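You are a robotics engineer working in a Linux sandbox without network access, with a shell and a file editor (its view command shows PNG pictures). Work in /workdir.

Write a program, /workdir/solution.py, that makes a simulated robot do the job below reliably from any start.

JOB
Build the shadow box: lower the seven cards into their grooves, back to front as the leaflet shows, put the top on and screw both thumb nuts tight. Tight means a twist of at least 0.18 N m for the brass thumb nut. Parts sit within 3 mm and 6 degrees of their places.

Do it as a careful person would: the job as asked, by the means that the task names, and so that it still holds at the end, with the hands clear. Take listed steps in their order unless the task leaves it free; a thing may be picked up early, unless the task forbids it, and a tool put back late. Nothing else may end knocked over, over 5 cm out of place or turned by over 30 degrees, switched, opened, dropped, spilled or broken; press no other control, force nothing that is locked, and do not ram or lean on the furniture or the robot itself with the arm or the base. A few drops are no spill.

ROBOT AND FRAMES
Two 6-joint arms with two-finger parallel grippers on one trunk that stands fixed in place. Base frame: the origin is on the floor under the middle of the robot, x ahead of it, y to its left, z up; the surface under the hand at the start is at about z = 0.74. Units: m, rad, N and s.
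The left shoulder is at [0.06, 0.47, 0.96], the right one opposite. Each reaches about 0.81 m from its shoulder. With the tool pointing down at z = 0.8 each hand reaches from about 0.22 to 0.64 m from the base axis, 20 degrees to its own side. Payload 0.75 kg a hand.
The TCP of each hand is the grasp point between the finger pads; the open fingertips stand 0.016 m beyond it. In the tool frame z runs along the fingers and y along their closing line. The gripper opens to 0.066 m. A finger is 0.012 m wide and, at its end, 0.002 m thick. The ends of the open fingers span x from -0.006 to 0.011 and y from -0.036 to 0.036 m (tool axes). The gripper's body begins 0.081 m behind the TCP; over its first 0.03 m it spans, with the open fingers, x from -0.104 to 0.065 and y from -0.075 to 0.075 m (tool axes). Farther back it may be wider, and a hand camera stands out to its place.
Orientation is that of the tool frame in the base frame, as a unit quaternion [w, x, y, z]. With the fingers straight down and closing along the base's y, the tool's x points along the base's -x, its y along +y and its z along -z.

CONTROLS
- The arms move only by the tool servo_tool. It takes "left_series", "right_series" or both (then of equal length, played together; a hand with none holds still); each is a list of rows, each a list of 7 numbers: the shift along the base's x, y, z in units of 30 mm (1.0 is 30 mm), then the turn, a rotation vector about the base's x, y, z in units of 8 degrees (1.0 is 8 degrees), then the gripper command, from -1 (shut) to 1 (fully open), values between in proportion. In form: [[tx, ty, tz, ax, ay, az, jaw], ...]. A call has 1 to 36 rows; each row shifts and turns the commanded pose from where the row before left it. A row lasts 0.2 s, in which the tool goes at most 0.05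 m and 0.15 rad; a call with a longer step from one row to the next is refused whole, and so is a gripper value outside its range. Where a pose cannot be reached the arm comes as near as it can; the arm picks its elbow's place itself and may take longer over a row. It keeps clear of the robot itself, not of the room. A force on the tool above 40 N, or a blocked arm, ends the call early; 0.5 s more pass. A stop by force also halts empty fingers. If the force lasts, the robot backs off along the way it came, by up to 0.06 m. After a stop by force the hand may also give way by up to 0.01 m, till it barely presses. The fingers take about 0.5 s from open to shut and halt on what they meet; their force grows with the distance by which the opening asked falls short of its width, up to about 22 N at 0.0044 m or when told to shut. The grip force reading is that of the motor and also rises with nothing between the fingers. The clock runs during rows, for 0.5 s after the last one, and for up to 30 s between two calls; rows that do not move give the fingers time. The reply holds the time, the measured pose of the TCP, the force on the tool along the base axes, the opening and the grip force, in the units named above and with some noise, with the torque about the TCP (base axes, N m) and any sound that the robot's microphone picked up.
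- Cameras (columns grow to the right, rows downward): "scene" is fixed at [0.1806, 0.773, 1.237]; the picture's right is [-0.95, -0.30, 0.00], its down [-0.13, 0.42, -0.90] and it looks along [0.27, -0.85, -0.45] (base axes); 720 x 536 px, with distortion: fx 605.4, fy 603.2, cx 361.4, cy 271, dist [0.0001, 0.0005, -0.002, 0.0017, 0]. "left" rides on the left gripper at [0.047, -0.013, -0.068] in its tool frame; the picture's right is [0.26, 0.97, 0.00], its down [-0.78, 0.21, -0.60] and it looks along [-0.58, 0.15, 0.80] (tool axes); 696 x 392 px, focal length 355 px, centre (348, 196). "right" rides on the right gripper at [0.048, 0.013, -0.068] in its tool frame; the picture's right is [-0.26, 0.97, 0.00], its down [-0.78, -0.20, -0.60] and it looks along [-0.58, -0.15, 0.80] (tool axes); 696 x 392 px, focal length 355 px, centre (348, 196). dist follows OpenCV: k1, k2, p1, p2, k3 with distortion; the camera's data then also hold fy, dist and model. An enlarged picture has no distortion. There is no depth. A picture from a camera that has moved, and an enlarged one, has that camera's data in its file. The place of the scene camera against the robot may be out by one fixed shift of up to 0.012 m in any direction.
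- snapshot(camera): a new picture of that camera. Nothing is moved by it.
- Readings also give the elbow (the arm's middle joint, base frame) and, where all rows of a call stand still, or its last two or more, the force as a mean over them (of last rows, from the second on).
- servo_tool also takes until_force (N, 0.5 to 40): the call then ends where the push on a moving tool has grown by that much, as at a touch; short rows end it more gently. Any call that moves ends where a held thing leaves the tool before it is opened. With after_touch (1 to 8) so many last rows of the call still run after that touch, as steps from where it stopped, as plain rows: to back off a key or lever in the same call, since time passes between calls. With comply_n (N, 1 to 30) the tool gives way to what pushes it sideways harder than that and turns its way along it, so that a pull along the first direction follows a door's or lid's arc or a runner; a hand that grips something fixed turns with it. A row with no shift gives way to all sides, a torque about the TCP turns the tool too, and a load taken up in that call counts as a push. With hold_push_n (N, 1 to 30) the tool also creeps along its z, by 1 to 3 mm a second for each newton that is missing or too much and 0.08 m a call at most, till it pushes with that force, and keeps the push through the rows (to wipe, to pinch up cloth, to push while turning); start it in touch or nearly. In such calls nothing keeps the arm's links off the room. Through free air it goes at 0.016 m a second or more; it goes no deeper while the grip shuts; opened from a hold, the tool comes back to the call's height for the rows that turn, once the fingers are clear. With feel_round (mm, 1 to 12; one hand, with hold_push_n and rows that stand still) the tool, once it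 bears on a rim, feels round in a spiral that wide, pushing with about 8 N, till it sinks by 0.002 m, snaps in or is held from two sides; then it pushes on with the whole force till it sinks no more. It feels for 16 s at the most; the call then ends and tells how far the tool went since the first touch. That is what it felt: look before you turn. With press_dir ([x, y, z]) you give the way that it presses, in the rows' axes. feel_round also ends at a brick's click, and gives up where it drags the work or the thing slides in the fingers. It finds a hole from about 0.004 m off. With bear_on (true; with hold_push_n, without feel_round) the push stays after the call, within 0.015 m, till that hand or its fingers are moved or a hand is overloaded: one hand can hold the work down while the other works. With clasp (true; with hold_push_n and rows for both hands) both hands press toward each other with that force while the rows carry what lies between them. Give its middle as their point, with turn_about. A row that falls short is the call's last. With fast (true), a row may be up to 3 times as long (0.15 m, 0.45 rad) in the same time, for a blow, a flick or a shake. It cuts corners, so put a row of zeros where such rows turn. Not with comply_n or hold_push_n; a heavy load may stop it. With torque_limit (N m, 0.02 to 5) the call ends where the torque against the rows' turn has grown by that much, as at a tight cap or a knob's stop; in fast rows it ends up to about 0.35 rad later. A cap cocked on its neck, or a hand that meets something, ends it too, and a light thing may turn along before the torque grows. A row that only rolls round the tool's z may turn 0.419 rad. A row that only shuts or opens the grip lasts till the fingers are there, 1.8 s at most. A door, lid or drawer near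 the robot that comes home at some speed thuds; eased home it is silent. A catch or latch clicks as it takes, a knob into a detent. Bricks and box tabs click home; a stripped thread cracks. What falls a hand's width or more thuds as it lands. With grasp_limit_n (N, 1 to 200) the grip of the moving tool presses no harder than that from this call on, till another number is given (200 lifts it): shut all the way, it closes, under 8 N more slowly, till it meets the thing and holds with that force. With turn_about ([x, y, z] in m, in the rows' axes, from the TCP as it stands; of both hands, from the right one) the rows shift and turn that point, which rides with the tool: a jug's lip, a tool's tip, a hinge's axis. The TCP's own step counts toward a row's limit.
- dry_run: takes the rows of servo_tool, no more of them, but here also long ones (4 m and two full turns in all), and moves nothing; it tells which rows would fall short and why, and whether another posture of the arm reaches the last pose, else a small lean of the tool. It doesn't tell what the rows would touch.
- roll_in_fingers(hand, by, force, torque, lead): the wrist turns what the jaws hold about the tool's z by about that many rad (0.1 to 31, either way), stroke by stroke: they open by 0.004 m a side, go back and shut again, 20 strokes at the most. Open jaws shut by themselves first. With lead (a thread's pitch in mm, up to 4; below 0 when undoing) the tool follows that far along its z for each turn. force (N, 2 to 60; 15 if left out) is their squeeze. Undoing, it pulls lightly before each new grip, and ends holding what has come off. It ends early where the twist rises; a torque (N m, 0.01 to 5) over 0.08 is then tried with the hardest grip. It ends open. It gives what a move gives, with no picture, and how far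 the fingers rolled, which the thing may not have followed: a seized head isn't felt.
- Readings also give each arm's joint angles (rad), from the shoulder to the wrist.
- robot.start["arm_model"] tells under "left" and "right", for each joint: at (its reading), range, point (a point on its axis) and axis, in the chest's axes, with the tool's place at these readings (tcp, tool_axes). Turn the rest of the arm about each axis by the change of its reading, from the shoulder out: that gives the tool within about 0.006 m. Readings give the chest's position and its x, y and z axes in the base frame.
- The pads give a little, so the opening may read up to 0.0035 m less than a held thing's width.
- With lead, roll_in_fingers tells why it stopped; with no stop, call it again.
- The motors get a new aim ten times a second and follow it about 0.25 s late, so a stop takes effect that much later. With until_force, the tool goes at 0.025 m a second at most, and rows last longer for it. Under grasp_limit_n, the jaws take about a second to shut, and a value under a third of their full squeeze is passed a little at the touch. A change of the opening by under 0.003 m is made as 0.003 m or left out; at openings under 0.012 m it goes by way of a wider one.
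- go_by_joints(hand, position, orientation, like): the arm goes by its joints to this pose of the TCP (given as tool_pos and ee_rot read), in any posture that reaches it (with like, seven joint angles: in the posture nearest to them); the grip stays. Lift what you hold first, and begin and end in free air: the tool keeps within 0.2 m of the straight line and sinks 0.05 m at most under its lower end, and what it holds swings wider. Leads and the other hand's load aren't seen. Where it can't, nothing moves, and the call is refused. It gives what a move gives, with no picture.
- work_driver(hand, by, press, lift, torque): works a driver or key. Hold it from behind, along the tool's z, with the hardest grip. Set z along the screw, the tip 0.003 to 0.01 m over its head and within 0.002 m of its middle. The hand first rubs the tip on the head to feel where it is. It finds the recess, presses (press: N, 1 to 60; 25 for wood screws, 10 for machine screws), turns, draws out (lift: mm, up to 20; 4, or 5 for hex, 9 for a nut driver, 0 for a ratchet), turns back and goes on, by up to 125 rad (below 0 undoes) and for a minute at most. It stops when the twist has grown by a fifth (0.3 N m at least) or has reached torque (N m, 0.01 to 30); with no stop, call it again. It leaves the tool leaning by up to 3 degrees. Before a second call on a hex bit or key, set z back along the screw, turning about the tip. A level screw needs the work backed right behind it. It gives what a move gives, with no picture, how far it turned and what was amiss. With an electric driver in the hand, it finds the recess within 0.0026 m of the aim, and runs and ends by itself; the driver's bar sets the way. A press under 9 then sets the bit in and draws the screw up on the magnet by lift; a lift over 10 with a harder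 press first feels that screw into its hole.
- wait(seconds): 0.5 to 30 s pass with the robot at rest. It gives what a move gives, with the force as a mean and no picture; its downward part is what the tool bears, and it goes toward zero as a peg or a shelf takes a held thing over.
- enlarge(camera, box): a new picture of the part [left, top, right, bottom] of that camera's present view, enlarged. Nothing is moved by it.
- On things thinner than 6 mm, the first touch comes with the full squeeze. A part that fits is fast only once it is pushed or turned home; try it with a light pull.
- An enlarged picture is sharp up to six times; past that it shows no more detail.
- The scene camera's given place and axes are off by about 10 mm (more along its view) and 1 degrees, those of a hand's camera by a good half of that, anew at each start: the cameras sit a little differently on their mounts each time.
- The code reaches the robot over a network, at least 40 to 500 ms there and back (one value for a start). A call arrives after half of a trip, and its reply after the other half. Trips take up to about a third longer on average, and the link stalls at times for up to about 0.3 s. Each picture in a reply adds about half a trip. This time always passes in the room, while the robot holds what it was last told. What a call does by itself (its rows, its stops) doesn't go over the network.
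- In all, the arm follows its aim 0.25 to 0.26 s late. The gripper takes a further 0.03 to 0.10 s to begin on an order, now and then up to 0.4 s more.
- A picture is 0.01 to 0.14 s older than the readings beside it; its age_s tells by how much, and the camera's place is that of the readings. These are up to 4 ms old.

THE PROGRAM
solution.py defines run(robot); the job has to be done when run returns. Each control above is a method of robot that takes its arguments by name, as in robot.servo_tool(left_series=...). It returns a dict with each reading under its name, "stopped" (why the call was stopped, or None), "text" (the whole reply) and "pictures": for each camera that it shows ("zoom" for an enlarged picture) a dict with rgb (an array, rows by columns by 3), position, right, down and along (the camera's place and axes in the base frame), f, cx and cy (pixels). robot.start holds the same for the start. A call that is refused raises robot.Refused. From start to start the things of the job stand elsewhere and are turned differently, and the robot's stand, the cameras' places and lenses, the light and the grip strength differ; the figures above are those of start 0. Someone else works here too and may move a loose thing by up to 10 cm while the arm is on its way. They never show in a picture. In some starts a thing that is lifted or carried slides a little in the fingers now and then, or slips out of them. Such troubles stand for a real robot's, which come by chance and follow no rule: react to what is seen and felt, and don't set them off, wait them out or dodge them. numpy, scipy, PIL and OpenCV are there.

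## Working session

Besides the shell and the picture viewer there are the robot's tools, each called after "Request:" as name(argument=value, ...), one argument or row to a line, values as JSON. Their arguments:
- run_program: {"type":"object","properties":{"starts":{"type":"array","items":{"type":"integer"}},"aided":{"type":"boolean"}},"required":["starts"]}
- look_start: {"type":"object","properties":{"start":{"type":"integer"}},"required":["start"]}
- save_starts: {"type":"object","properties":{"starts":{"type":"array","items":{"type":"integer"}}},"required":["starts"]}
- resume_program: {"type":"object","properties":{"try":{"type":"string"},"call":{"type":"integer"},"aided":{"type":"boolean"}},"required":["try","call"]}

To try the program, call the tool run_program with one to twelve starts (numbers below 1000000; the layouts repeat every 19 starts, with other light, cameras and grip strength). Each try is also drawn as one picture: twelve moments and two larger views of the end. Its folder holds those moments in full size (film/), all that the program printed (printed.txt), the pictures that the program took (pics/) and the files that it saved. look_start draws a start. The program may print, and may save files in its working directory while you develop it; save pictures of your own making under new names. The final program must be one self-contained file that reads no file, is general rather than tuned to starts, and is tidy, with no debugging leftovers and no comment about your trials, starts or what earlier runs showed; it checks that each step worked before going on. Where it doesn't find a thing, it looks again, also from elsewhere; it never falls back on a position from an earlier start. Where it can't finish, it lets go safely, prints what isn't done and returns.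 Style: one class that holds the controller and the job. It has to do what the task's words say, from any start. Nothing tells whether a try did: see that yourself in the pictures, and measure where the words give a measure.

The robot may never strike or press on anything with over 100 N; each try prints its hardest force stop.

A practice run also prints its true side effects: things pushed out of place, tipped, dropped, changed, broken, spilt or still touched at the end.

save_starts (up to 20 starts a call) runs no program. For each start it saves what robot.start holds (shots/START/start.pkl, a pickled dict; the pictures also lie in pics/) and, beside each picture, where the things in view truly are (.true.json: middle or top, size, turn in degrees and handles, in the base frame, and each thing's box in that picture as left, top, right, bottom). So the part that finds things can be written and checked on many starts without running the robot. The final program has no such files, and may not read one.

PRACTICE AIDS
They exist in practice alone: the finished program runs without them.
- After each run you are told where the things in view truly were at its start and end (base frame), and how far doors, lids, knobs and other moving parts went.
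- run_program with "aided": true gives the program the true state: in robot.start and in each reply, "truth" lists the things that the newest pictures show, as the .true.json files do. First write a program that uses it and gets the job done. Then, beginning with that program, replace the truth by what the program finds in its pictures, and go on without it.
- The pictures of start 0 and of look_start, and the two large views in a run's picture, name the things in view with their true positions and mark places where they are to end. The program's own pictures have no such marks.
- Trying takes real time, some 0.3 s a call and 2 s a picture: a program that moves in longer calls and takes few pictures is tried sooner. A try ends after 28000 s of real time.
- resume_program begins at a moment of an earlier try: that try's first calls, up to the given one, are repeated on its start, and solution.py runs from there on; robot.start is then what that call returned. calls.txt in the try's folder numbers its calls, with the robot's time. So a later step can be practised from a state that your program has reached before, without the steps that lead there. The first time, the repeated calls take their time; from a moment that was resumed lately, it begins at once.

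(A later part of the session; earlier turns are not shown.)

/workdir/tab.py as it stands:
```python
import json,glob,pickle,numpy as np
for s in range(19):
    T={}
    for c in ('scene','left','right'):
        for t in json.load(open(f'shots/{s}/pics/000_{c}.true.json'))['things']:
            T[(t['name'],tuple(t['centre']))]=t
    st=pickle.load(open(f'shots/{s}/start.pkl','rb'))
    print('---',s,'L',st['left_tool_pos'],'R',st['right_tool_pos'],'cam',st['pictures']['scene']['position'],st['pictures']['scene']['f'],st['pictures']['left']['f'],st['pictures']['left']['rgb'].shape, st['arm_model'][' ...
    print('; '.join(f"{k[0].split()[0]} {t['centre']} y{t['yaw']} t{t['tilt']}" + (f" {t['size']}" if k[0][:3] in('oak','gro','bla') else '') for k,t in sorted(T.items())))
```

View /workdir/pics/all0.png

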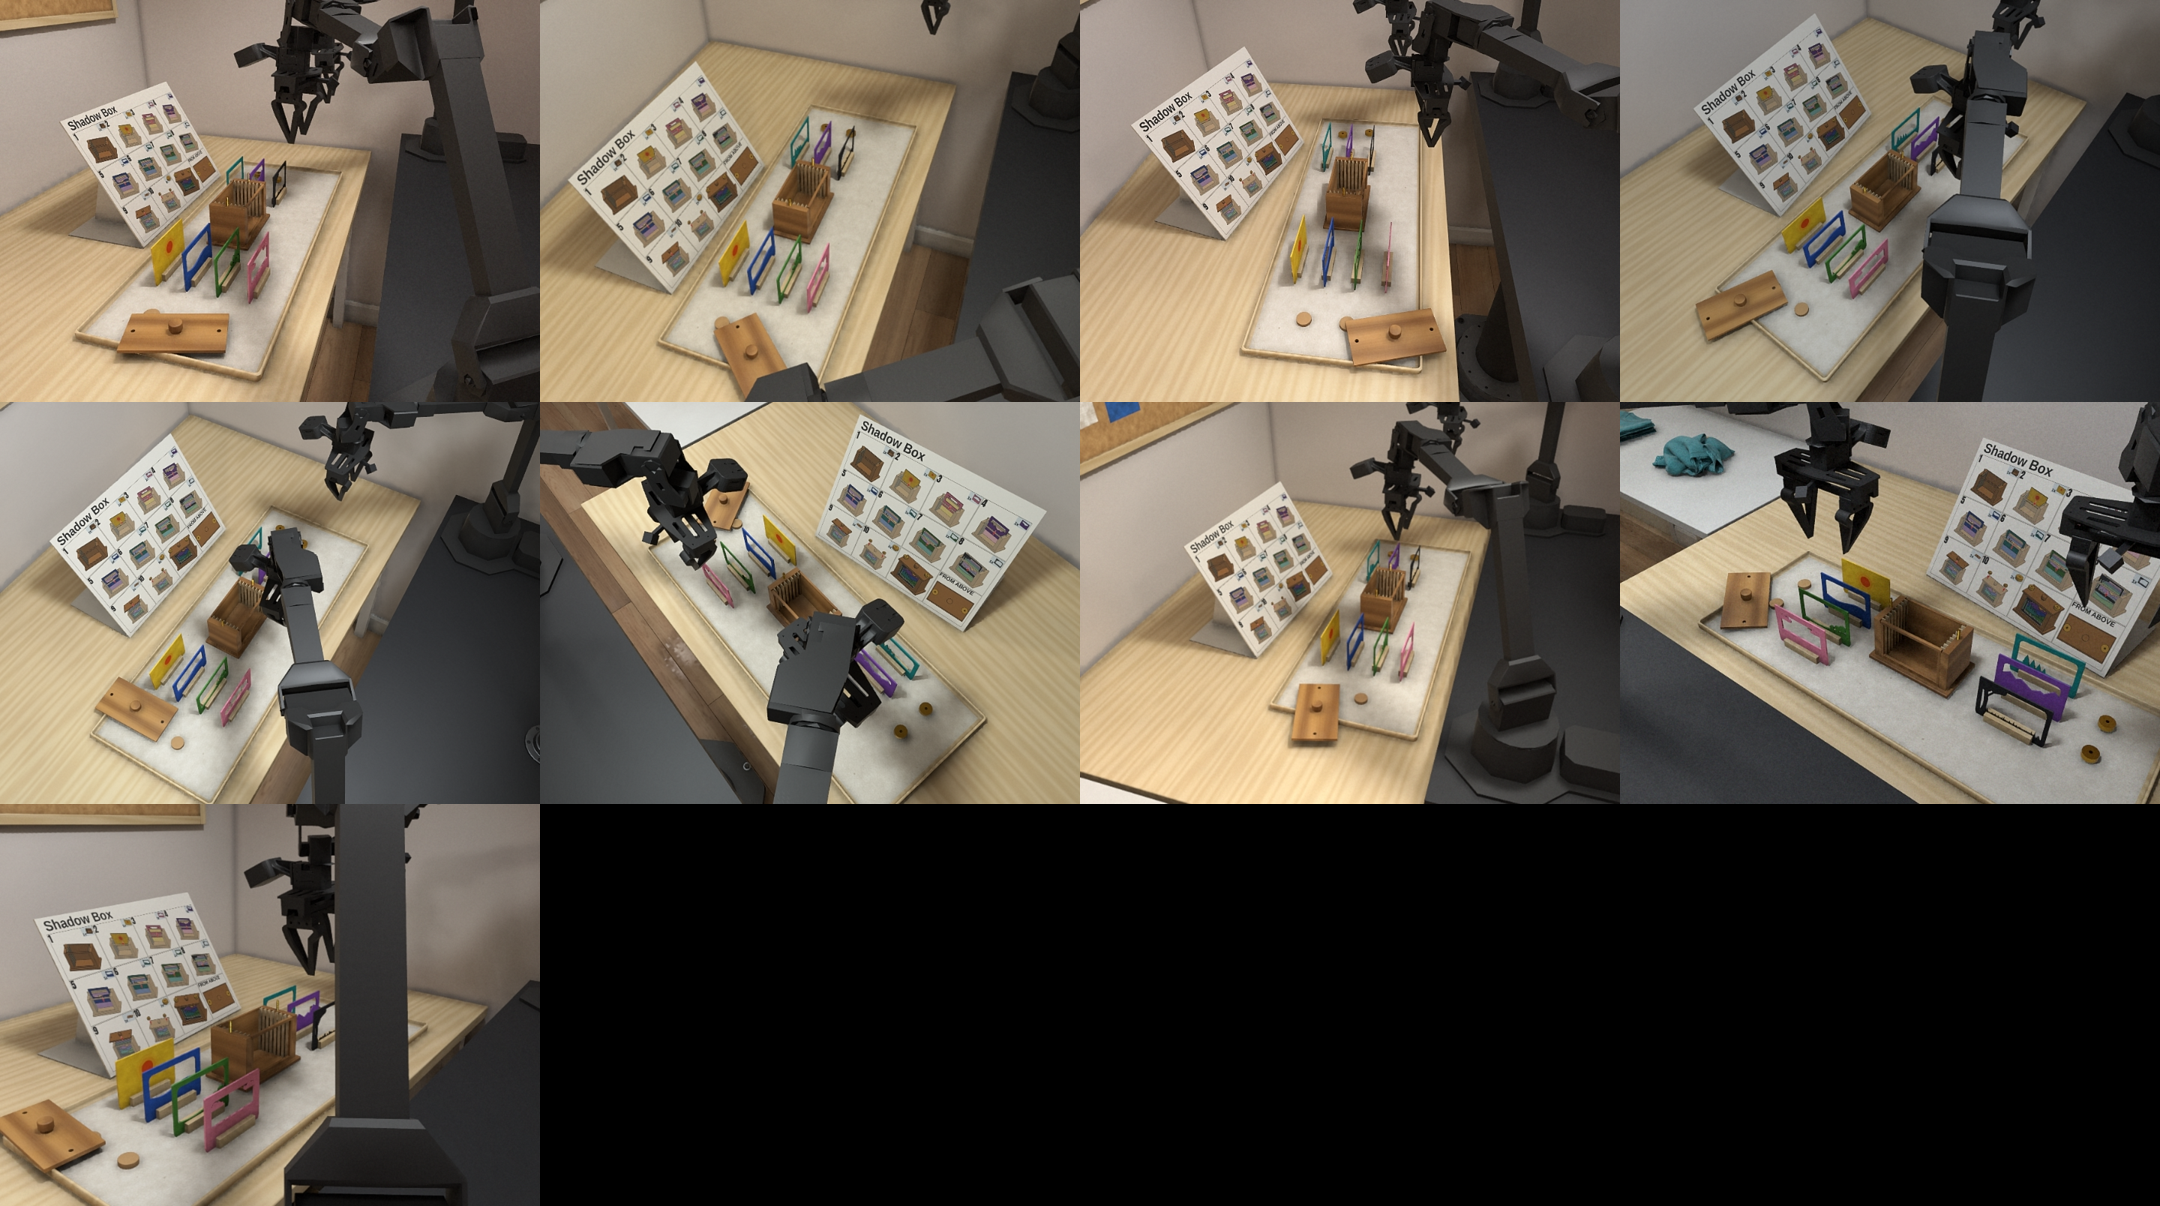

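View /workdir/pics/all1.png

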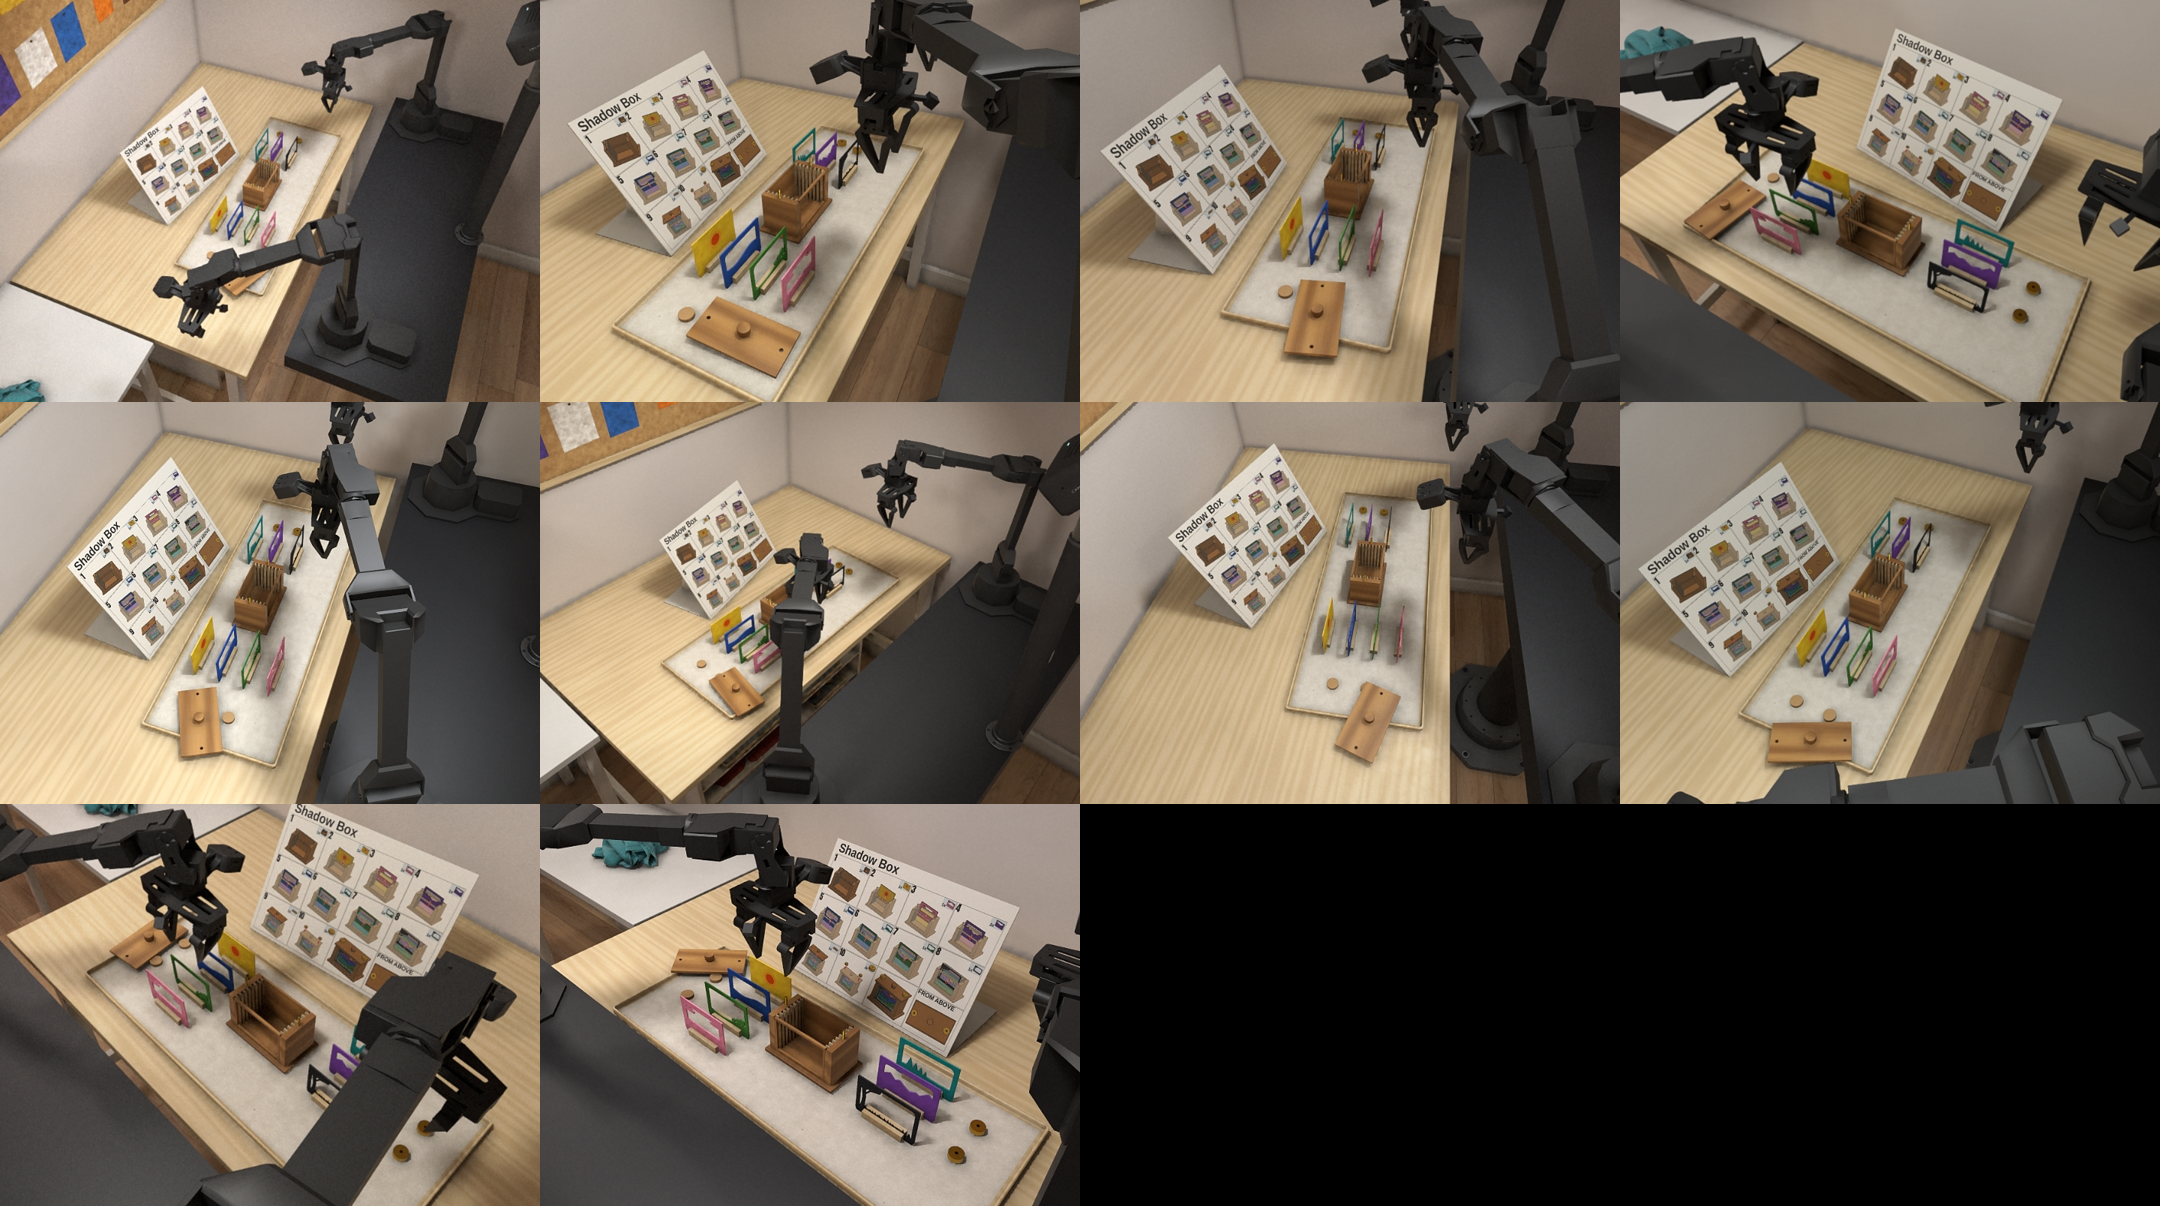

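```bash
cd /workdir; cat > solution.py <<'E'
import numpy as np, os, pickle
from PIL import Image
def run(robot):
    print(os.getcwd(), os.listdir('.'), os.path.exists('/workdir/tab.py'))
    print([m for m in dir(robot) if not m.startswith('_')])
    print(robot.start.get('truth'))
    for i,b in enumerate([(340,50,500,170),(460,90,620,210),(340,130,500,250),(440,170,620,305),(330,255,480,367),(110,215,230,305),(590,400,710,490),(210,200,370,340),(460,300,630,460)]):
        r=robot.enlarge(camera='scene',box=list(b))
        p=r['pictures']['zoom']
        print({k:(v if k!='rgb' else v.shape) for k,v in p.items()})
    print(r['text'])
    print(r.keys())
E
```

```text
(no output)
```

Request:
run_program(
  starts=[7],
  aided=true,
)

```text
start 7: the program ran to its end; ended at 4 s after 9 calls; force stops 0; side effects: none; picture: runs/003_start7/film.png
truly, at the start (base frame, m): black tree card middle [0.41, -0.18, 0.787], turned -90.0 degrees; green meadow card middle [0.405, 0.195, 0.787], turned -90.0 degrees; teal pine wood card middle [0.53, -0.18, 0.787], turned -90.0 degrees; blue hill card middle [0.465, 0.195, 0.787], turned -90.0 degrees; purple mountain card middle [0.47, -0.18, 0.787], turned -90.0 degrees; pink cloud card middle [0.345, 0.195, 0.787], turned -90.0 degrees; yellow sun card middle [0.525, 0.195, 0.787], turned -90.0 degrees; oak top with a knob middle [0.379, 0.382, 0.765], turned 44.0 degrees; brass thumb nut middle [0.505, -0.3, 0.751], turned 90.0 degrees; brass thumb nut middle [0.435, -0.3, 0.751], turned 90.0 degrees; grooved oak frame middle [0.45, 0.01, 0.802], turned -90.0 degrees; shadow box project tray middle [0.43, 0.01, 0.75], turned -90.0 degrees
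truly, at the end (base frame, m): black tree card middle [0.41, -0.18, 0.787], turned -90.0 degrees; green meadow card middle [0.405, 0.195, 0.787], turned -90.0 degrees; teal pine wood card middle [0.53, -0.18, 0.787], turned -90.0 degrees; blue hill card middle [0.465, 0.195, 0.787], turned -90.0 degrees; purple mountain card middle [0.47, -0.18, 0.787], turned -90.0 degrees; pink cloud card middle [0.345, 0.195, 0.787], turned -90.0 degrees; yellow sun card middle [0.525, 0.195, 0.787], turned -90.0 degrees; oak top with a knob middle [0.379, 0.382, 0.765], turned 44.0 degrees; brass thumb nut middle [0.505, -0.3, 0.751], turned 90.0 degrees; brass thumb nut middle [0.435, -0.3, 0.751], turned 90.0 degrees; grooved oak frame middle [0.45, 0.01, 0.802], turned -90.0 degrees; shadow box project tray middle [0.43, 0.01, 0.75], turned -90.0 degrees
 0.761]}]
{'position': array([-0.1334, -0.3702,  1.4474]), 'right': array([ 0.5965, -0.8026,  0.    ]), 'down': array([-0.5094, -0.3786, -0.7728]), 'along': array([ 0.6202,  0.4609, -0.6347]), 'f': 3238.7, 'cx': 97.5, 'cy': 993.8, 'age_s': 0.039, 'rgb': (540, 720, 3)}
{'position': array([-0.1334, -0.3702,  1.4474]), 'right': array([ 0.5965, -0.8026,  0.    ]), 'down': array([-0.5094, -0.3786, -0.7728]), 'along': array([ 0.6202,  0.4609, -0.6347]), 'f': 3238.7, 'cx': -439.9, 'cy': 813.5, 'age_s': 0.092, 'rgb': (540, 720, 3)}
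{'position': array([-0.1334, -0.3702,  1.4474]), 'right': array([ 0.5965, -0.8026,  0.    ]), 'down': array([-0.5094, -0.3786, -0.7728]), 'along': array([ 0.6202,  0.4609, -0.6347]), 'f': 3236.5, 'cx': 97.5, 'cy': 634.0, 'age_s': 0.092, 'rgb': (540, 720, 3)}
{'position': array([-0.1334, -0.3702,  1.4474]), 'right': array([ 0.5965, -0.8026,  0.    ]), 'down': array([-0.5094, -0.3786, -0.7728]), 'along': array([ 0.6202,  0.4609, -0.6347]), 'f': 2875.4, 'cx': -311.0, 'cy': 403.2, 'age_s': 0.095, 'rgb': (540, 720, 3)}
{'position': array([-0.1334, -0.3702,  1.4474]), 'right': array([ 0.5965, -0.8026,  0.    ]), 'down': array([-0.5094, -0.3786, -0.7728]), 'along': array([ 0.6202,  0.4609, -0.6347]), 'f': 3463.4, 'cx': 151.0, 'cy': 77.1, 'age_s': 0.078, 'rgb': (540, 720, 3)}
{'position': array([-0.1334, -0.3702,  1.4474]), 'right': array([ 0.5965, -0.8026,  0.    ]), 'down': array([-0.5094, -0.3786, -0.7728]), 'along': array([ 0.6202,  0.4609, -0.6347]), 'f': 4302.8, 'cx': 1503.1, 'cy': 334.8, 'age_s': 0.061, 'rgb': (540, 720, 3)}
{'position': array([-0.1334, -0.3702,  1.4474]), 'right': array([ 0.5965, -0.8026,  0.    ]), 'down': array([-0.5094, -0.3786, -0.7728]), 'along': array([ 0.6202,  0.4609, -0.6347]), 'f': 4302.8, 'cx': -1358.5, 'cy': -772.8, 'age_s': 0.084, 'rgb': (540, 720, 3)}
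{'position': array([-0.1334, -0.3702,  1.4474]), 'right': array([ 0.5965, -0.8026,  0.    ]), 'down': array([-0.5094, -0.3786, -0.7728]), 'along': array([ 0.6202,  0.4609, -0.6347]), 'f': 2770.7, 'cx': 634.4, 'cy': 273.4, 'age_s': 0.097, 'rgb': (540, 720, 3)}
{'position': array([-0.1334, -0.3702,  1.4474]), 'right': array([ 0.5965, -0.8026,  0.    ]), 'down': array([-0.5094, -0.3786, -0.7728]), 'along': array([ 0.6202,  0.4609, -0.6347]), 'f': 2422.0, 'cx': -255.7, 'cy': -97.8, 'age_s': 0.05, 'rgb': (540, 720, 3)}
3.36 times; it has an f, cx and cy of its own
dict_keys(['stopped', 'text', '3.36 times; it has an f, cx and cy of its own', 'truth', 'pictures'])
```

```bash
cd /workdir; ls -R runs/003_start7 | head -50; head -c 1500 runs/003_start7/printed.txt; cat runs/003_start7/calls.txt; python3 -c "
from PIL import Image
import glob
fs=sorted(glob.glob('runs/003_start7/pics/*zoom.png'))
W=Image.new('RGB',(1440,1080))
for i,f in enumerate(fs[:4]): W.paste(Image.open(f),(720*(i%2),540*(i//2)))
W.save('pics/a.png')
for i,f in enumerate(fs[4:8]): W.paste(Image.open(f),(720*(i%2),540*(i//2)))
W.save('pics/b.png')
"
```

```text
runs/003_start7:
calls.txt
film
film.png
pics
printed.txt
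solution.py

runs/003_start7/film:
00_0s.png
01_0s.png
02_0s.png
03_0s.png
04_0s.png
05_0s.png
06_4s.png
07_4s.png
08_4s.png
09_4s.png
10_4s.png
11_4s.png

runs/003_start7/pics:
000_left.json
000_left.png
000_right.json
000_right.png
000_scene.json
000_scene.png
001_zoom.json
001_zoom.png
002_zoom.json
002_zoom.png
003_zoom.json
003_zoom.png
004_zoom.json
004_zoom.png
005_zoom.json
005_zoom.png
006_zoom.json
006_zoom.png
007_zoom.json
007_zoom.png
008_zoom.json
008_zoom.png
009_zoom.json
009_zoom.png
/workdir/runs/003_start7 ['.link', 'solution.py', 'printed.txt', 'pics'] True
['Refused', 'start']
[{'name': 'black tree card', 'centre': [0.41, -0.18, 0.787], 'size': [0.118, 0.002, 0.084], 'yaw': -90.0, 'tilt': 0, 'foot_top_z': [0.745, 0.829]}, {'name': 'green meadow card', 'centre': [0.405, 0.195, 0.787], 'size': [0.118, 0.002, 0.084], 'yaw': -90.0, 'tilt': 0, 'foot_top_z': [0.745, 0.829]}, {'name': 'teal pine wood card', 'centre': [0.53, -0.18, 0.787], 'size': [0.118, 0.002, 0.084], 'yaw': -90.0, 'tilt': 0, 'foot_top_z': [0.745, 0.829]}, {'name': 'blue hill card', 'centre': [0.465, 0.195, 0.787], 'size': [0.118, 0.002, 0.084], 'yaw': -90.0, 'tilt': 0, 'foot_top_z': [0.745, 0.829]}, {'name': 'purple mountain card', 'centre': [0.47, -0.18, 0.787], 'size': [0.118, 0.002, 0.084], 'yaw': -90.0, 'tilt': 0, 'foot_top_z': [0.745, 0.829]}, {'name': 'pink cloud card', 'centre': [0.345, 0.195, 0.787], 'size': [0.118, 0.002, 0.084], 'yaw': -90.0, 'tilt': 0, 'foot_top_z': [0.745, 0.829]}, {'name': 'yellow sun card', 'centre': [0.525, 0.195, 0.787], 'size': [0.118, 0.002, 0.084], 'yaw': -90.0, 'tilt': 0, 'foot_top_z': [0.745, 0.829]}, {'name': 'oak top with a knob', 'centre': [0.379, 0.382, 0.765], 'size': [0.16, 0.087, 0.023], 'yaw': 44.0, 'tilt': 6, 'foot_top_z': [0.745, 0.785]}, {'name':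 'brass thumb nut', 'centre': [0.505, -0.3, 0.751], 'size': [0.026, 0.026, 0.013], 'yaw': 90.0, 'tilt': 0, 'foot_top_z': [0.745, 0.758]}, {'name': 'brass thumb nut', 'centre': [0.435, -0.3, 0.751], '1 0.2 s enlarge
2 0.7 s enlarge
3 1.1 s enlarge
4 1.6 s enlarge
5 2.0 s enlarge
6 2.5 s enlarge
7 3.0 s enlarge
8 3.4 s enlarge
9 3.9 s enlarge
```

View /workdir/pics/a.png

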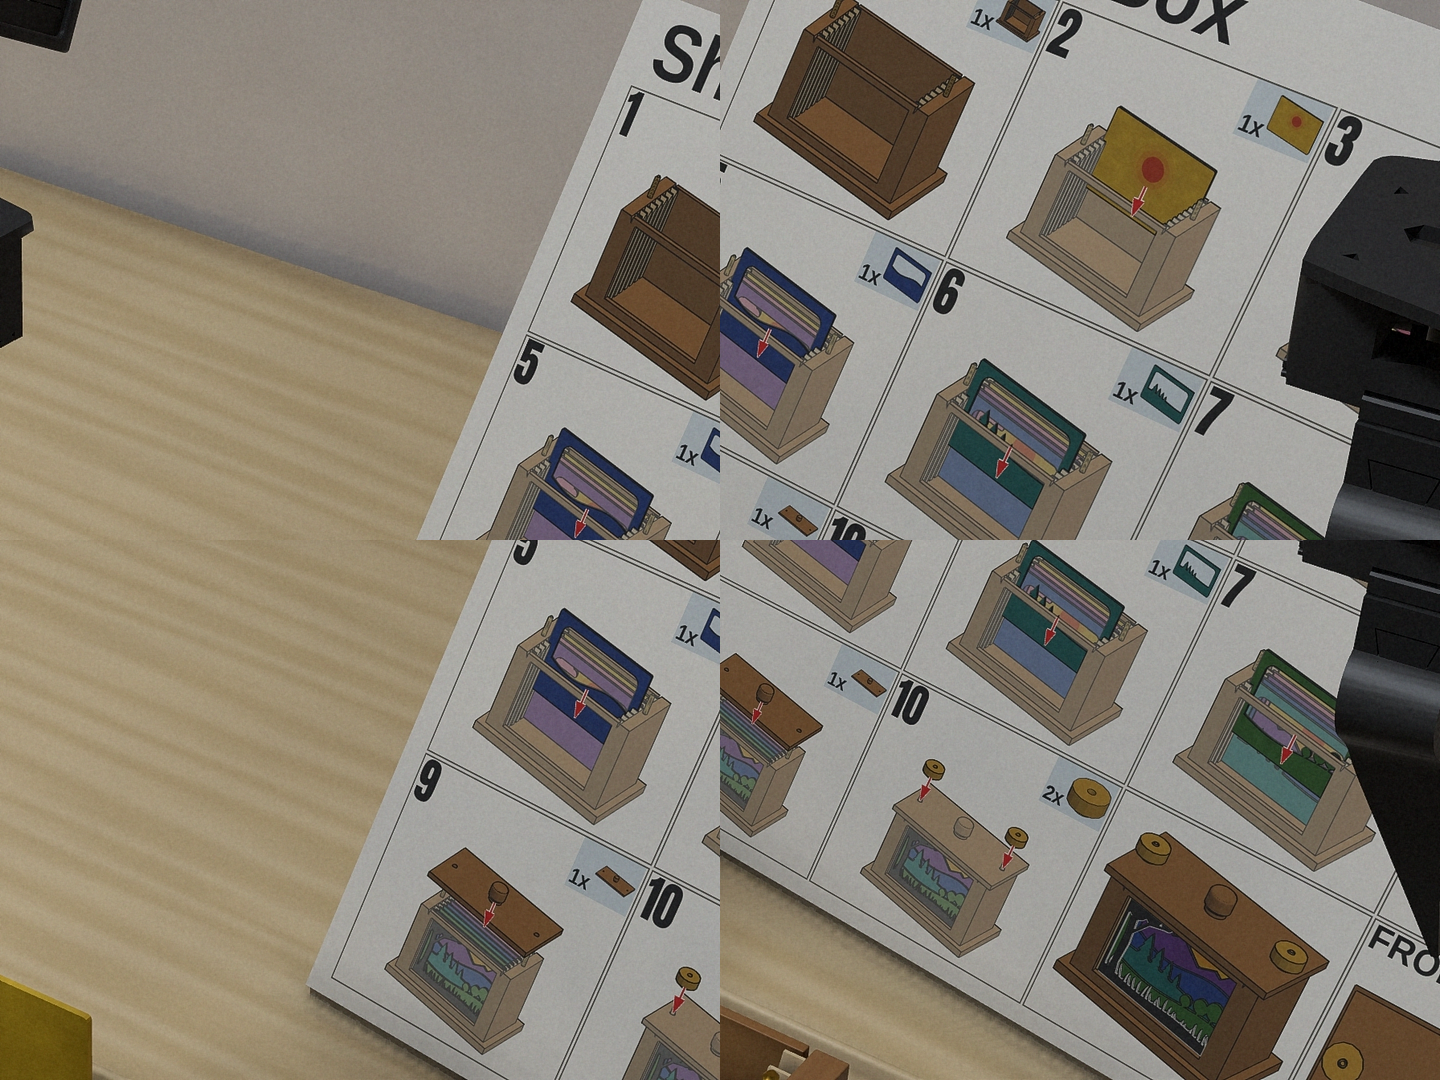

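View /workdir/pics/b.png

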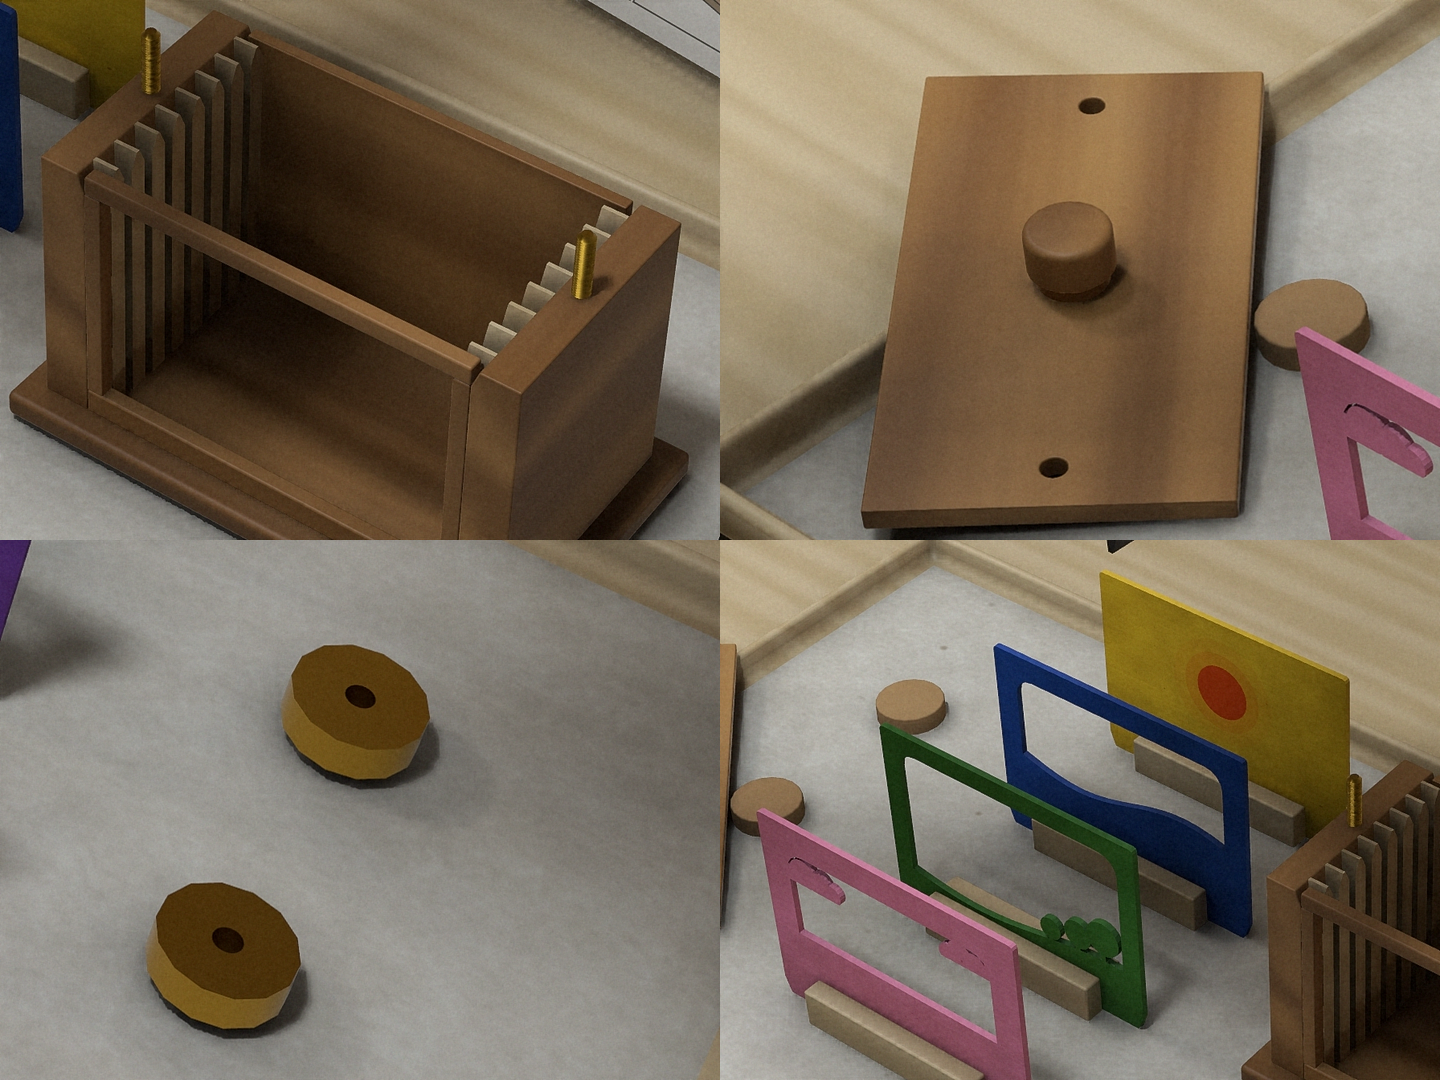

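```bash
cd /workdir; mkdir -p dev; cat > dev/base.py <<'E'
import numpy as np, time, pickle
from scipy.spatial.transform import Rotation as Rot
def Rq(q): return Rot.from_quat([q[1],q[2],q[3],q[0]]).as_matrix()
def rv(R): return Rot.from_matrix(R).as_rotvec()
def Rv(v): return Rot.from_rotvec(v).as_matrix()
DOWN=np.diag([-1.,1,-1])
def ori(yaw=0,lx=0,ly=0):
    return Rv(np.radians([lx,ly,0]))@Rv([0,0,np.radians(yaw)])@DOWN
class B:
    def __init__(s,robot):
        s.r=robot; s.last=robot.start; s.jaw={'left':1,'right':1}; s.log=[]
    def pose(s,h): return np.array(s.last[h+'_tool_pos']),Rq(s.last[h+'_ee_rot'])
    def call(s,name,**k):
        t=time.time(); r=getattr(s.r,name)(**k)
        if 'left_tool_pos' in r: s.last=r
        s.dt=time.time()-t
        return r
    def rel(s,h,dp,dr,jaw=None,n=None,tail=0,**k):
        if jaw is not None: s.jaw[h]=jaw
        dp=np.array(dp,float);dr=np.array(dr,float)
        n=n or int(max(1,np.ceil(np.linalg.norm(dp)/0.03),np.ceil(np.linalg.norm(dr)/0.12)))
        rows=[list(dp/n/0.03)+list(np.degrees(dr)/n/8)+[s.jaw[h]]]*n+[[0]*6+[s.jaw[h]]]*tail
        return s.call('servo_tool',**{h+'_series':rows},**k)
    def go(s,h,p,R,jaw=None,**k):
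        p0,R0=s.pose(h)
        r=s.rel(h,np.array(p)-p0,rv(R@R0.T),jaw,**k)
        p1,R1=s.pose(h)
        print(h,'err mm',np.round((p1-p)*1e3,1),'deg',np.round(np.degrees(rv(R1@R.T)),1),r['stopped'],'F',r[h+'_contact_force'],'t %.1f'%s.dt,list(r['pictures']))
        return r
E
cat > solution.py <<'E'
import sys; sys.path.insert(0,'/workdir/dev')
from base import *
def run(robot):
    b=B(robot)
    r=b.go('left',[0.40,0.03,0.98],ori(90,-28),jaw=0)
    print(r['text'])
    for i in range(3): b.go('left',[0.40,0.03,0.98],ori(90,-28))
    r=b.call('snapshot',camera='left'); print(b.dt, r['text'], r.keys())
    for d in ([1,0,0],[1,0,0],[1,0,0],[1,0,0],[-1,0,0],[-1,0,0],[-1,0,0],[-1,0,0],[0,2,0],[0,2,0],[0,-2,0],[0,-2,0],[0,0,2],[0,0,2],[0,0,-2],[0,0,-2],[0,0,0],[0,0,0]):
        p0,R0=b.pose('left'); r=b.rel('left',np.array(d)*1e-3,[0,0,0]); p1,R1=b.pose('left')
        print(d,np.round((p1-p0)*1e3,1),np.round(np.degrees(rv(R1@R0.T)),2),r['left_contact_force'],'%.1f'%b.dt)
    r=b.call('wait',seconds=1); print(b.dt,r['text'])
    b.rel('left',[0,0,0],[0,0,0],jaw=-1,n=4)
    b.call('snapshot',camera='left')
    b.call('enlarge',camera='scene',box=[200,60,480,270])
E
```

```text
(no output)
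```

Request:
run_program(
  starts=[18],
)

```text
start 18: the program ran to its end; ended at 25 s after 27 calls; force stops 0; side effects: none; picture: runs/004_start18/film.png
truly, at the start (base frame, m): black tree card middle [0.36, -0.18, 0.787], turned -90.0 degrees; green meadow card middle [0.355, 0.195, 0.787], turned -90.0 degrees; teal pine wood card middle [0.48, -0.18, 0.787], turned -90.0 degrees; blue hill card middle [0.415, 0.195, 0.787], turned -90.0 degrees; purple mountain card middle [0.42, -0.18, 0.787], turned -90.0 degrees; pink cloud card middle [0.295, 0.195, 0.787], turned -90.0 degrees; yellow sun card middle [0.475, 0.195, 0.787], turned -90.0 degrees; oak top with a knob middle [0.465, 0.379, 0.767], turned 130.0 degrees; brass thumb nut middle [0.455, -0.3, 0.751], turned 90.0 degrees; brass thumb nut middle [0.385, -0.3, 0.751], turned 90.0 degrees; grooved oak frame middle [0.399, 0.01, 0.802], turned -90.0 degrees; shadow box project tray middle [0.38, 0.01, 0.75], turned -90.0 degrees; shadow box leaflet middle [0.674, 0.031, 0.873], turned -92.0 degrees
truly, at the end (base frame, m): black tree card middle [0.36, -0.18, 0.787], turned -90.0 degrees; green meadow card middle [0.355, 0.195, 0.787], turned -90.0 degrees; teal pine wood card middle [0.48, -0.18, 0.787], turned -90.0 degrees; blue hill card middle [0.415, 0.195, 0.787], turned -90.0 degrees; purple mountain card middle [0.42, -0.18, 0.787], turned -90.0 degrees; pink cloud card middle [0.295, 0.195, 0.787], turned -90.0 degrees; yellow sun card middle [0.475, 0.195, 0.787], turned -90.0 degrees; oak top with a knob middle [0.465, 0.379, 0.767], turned 130.0 degrees; brass thumb nut middle [0.455, -0.3, 0.751], turned 90.0 degrees; brass thumb nut middle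 [0.385, -0.3, 0.751], turned 90.0 degrees; grooved oak frame middle [0.399, 0.01, 0.802], turned -90.0 degrees; shadow box project tray middle [0.38, 0.01, 0.75], turned -90.0 degrees; shadow box leaflet middle [0.674, 0.031, 0.873], turned -92.0 degrees
t joints allow a turn about the tool's z of: [5.236, -0.698]
chest position: [0.0, 0.0001, 0.9601]
chest axes: [[1.0, 0.0, 0.0], [0.0, 1.0, 0.0], [0.0, 0.0, 1.0]]
left err mm [-0.6 -0.4 -0.1] deg [ 0.1 -0.3  0.4] None F [12.2, -12.0, 1.4] t 0.8 []
left err mm [0.5 0.3 1. ] deg [-0.4 -0.2  0.3] None F [7.8, -8.5, -0.3] t 0.7 []
left err mm [-0.7  0.4  3.9] deg [-0.2  0.2 -0. ] None F [-4.2, 3.6, -5.0] t 1.6 []
0.8135576248168945 taken dict_keys(['stopped', 'text', 'taken', 'pictures'])
[1, 0, 0] [ 0.3 -0.2  0.7] [-0.18 -0.02 -0.08] [-5.1, 3.2, -4.8] 1.0
[1, 0, 0] [ 1.3 -0.1  2.7] [-0.08 -0.12 -0.14] [-5.6, 4.5, -4.5] 0.7
[1, 0, 0] [ 1.3 -0.2  2. ] [-0.26 -0.22  0.14] [-7.0, 5.8, -4.6] 0.8
[1, 0, 0] [1.  0.  1.9] [-0.   -0.16  0.04] [-7.9, 6.7, -4.8] 0.7
[-1, 0, 0] [ 0.2 -0.1  0.3] [-0.16  0.   -0.  ] [-2.6, 3.5, -1.4] 0.7
[-1, 0, 0] [0.  0.1 0. ] [0. 0. 0.] [-0.4, 0.8, -0.4] 1.5
[-1, 0, 0] [0. 0. 0.] [0. 0. 0.] [5.8, -5.1, 2.7] 0.8
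[-1, 0, 0] [-0.8  0.8 -1.9] [ 0.16  0.16 -0.04] [7.0, -7.2, 2.8] 0.7
[0, 2, 0] [-0.7  0.8 -2.8] [0.33 0.18 0.04] [7.9, -8.7, 2.7] 0.7
[0, 2, 0] [-0.9  0.6 -1.5] [ 0.16  0.12 -0.2 ] [9.6, -9.6, 2.2] 0.8
[0, -2, 0] [0.  0.1 0. ] [0. 0. 0.] [5.1, -5.5, 1.2] 0.8
[0, -2, 0] [ 0.1 -0.2  0.5] [-0.06  0.14  0.22] [-3.3, 5.1, -2.7] 0.7
[0, 0, 2] [ 0.9 -0.6  2.8] [-0.28 -0.24  0.06] [-4.4, 4.9, -4.0] 1.6
[0, 0, 2] [-0.5  0.3  0.5] [0.1  0.1  0.06] [-4.2, 3.7, -4.6] 0.8
[0, 0, -2] [ 0.1 -0.5  0.3] [0. 0. 0.] [-2.5, 3.2, -3.4] 0.8
[0, 0, -2] [ 0.3 -0.4  0.2] [-0.1  -0.1  -0.06] [7.1, -4.9, 2.3] 1.0
[0, 0, 0] [ 0.1 -0.2  0.2] [-0.08 -0.08  0.02] [5.9, -5.4, 1.7] 1.0
[0, 0, 0] [-0.1  0.  -0.1] [0. 0. 0.] [5.9, -5.9, 2.9] 0.9
1.5136504173278809 time_s: 22.5
left_tool_pos: [0.4018, 0.0306, 0.9896]
left_ee_rot: [-0.174, -0.685, 0.685, -0.174]
left_contact_force: [5.8, -4.4, 2.8]
left_mean force: [5.31, -4.66, 2.06]
left_wrist_torque: [0.19, 0.18, -0.06]
left_opening: 0.0331
left_finger_force: 0.1
left_joint angles: [0.789, 0.461, 0.0, 1.234, 0.386, 1.108, 2.244]
left_elbow: [0.1923, 0.337, 1.2017]
right_tool_pos: [0.4534, -0.3796, 1.0113]
right_ee_rot: [-0.007, -0.001, 1.0, -0.001]
right_contact_force: [-0.5, 0.2, -0.1]
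right_mean force: [-0.3, -0.4, -0.21]
right_wrist_torque: [-0.04, -0.09, -0.01]
right_opening: 0.0659
right_finger_force: 0.1
right_joint angles: [0.225, 0.166, 0.0, 1.52, 0.002, 1.468, 0.222]
right_elbow: [0.166, -0.446, 1.2461]
chest position: [0.0, 0.0001, 0.9601]
chest axes: [[1.0, 0.0, 0.0], [0.0, 1.0, 0.0], [0.0, 0.0, 1.0]]
```

```bash
cd /workdir; head -32 runs/004_start18/printed.txt; cat runs/004_start18/calls.txt | head -12; ls runs/004_start18/pics; python3 -c "
from PIL import Image
import glob
fs=sorted(glob.glob('runs/004_start18/pics/*.png'))[3:]
W=Image.new('RGB',(1420,790))
W.paste(Image.open(fs[0]),(0,0));W.paste(Image.open(fs[1]),(0,395));W.paste(Image.open(fs[2]),(700,0))
W.save('pics/a.png')
"
```

```text
left err mm [ -0.4   0.9 -15.2] deg [3.2 1.  0. ] None F [11.4, -12.0, 1.8] t 3.0 []
time_s: 3.4
left_tool_pos: [0.3996, 0.0309, 0.9648]
left_ee_rot: [0.158, 0.692, -0.689, 0.146]
left_contact_force: [11.4, -12.0, 1.8]
left_wrist_torque: [0.26, 0.13, -0.14]
left_opening: 0.0331
left_finger_force: 0.0
left_joint angles: [0.803, 0.504, 0.0, 1.225, 0.342, 1.124, 2.272]
left_elbow: [0.1971, 0.3281, 1.1939]
right_tool_pos: [0.4535, -0.3798, 1.011]
right_ee_rot: [-0.006, -0.001, 1.0, -0.001]
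right_contact_force: [-1.2, -0.9, -1.6]
right_wrist_torque: [-0.02, -0.18, 0.0]
right_opening: 0.0659
right_finger_force: 0.0
right_joint angles: [0.225, 0.166, 0.0, 1.522, 0.002, 1.466, 0.222]
right_elbow: [0.166, -0.446, 1.2461]
left joints allow a turn about the tool's z of: [5.236, -0.698]
chest position: [0.0, 0.0001, 0.9601]
chest axes: [[1.0, 0.0, 0.0], [0.0, 1.0, 0.0], [0.0, 0.0, 1.0]]
left err mm [-0.6 -0.4 -0.1] deg [ 0.1 -0.3  0.4] None F [12.2, -12.0, 1.4] t 0.8 []
left err mm [0.5 0.3 1. ] deg [-0.4 -0.2  0.3] None F [7.8, -8.5, -0.3] t 0.7 []
left err mm [-0.7  0.4  3.9] deg [-0.2  0.2 -0. ] None F [-4.2, 3.6, -5.0] t 1.6 []
0.8135576248168945 taken dict_keys(['stopped', 'text', 'taken', 'pictures'])
[1, 0, 0] [ 0.3 -0.2  0.7] [-0.18 -0.02 -0.08] [-5.1, 3.2, -4.8] 1.0
[1, 0, 0] [ 1.3 -0.1  2.7] [-0.08 -0.12 -0.14] [-5.6, 4.5, -4.5] 0.7
[1, 0, 0] [ 1.3 -0.2  2. ] [-0.26 -0.22  0.14] [-7.0, 5.8, -4.6] 0.8
[1, 0, 0] [1.  0.  1.9] [-0.   -0.16  0.04] [-7.9, 6.7, -4.8] 0.7
[-1, 0, 0] [ 0.2 -0.1  0.3] [-0.16  0.   -0.  ] [-2.6, 3.5, -1.4] 0.7
[-1, 0, 0] [0.  0.1 0. ] [0. 0. 0.] [-0.4, 0.8, -0.4] 1.5
[-1, 0, 0] [0. 0. 0.] [0. 0. 0.] [5.8, -5.1, 2.7] 0.8
1 3.4 s servo_tool
2 4.2 s servo_tool
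3 5.0 s servo_tool
4 5.9 s servo_tool
5 6.0 s snapshot
6 6.9 s servo_tool
7 7.7 s servo_tool
8 8.5 s servo_tool
9 9.3 s servo_tool
10 10.3 s servo_tool
11 11.1 s servo_tool
12 12.0 s servo_tool
000_left.json
000_left.png
000_right.json
000_right.png
000_scene.json
000_scene.png
006_left.json
006_left.png
030_left.json
030_left.png
031_zoom.json
031_zoom.png
```

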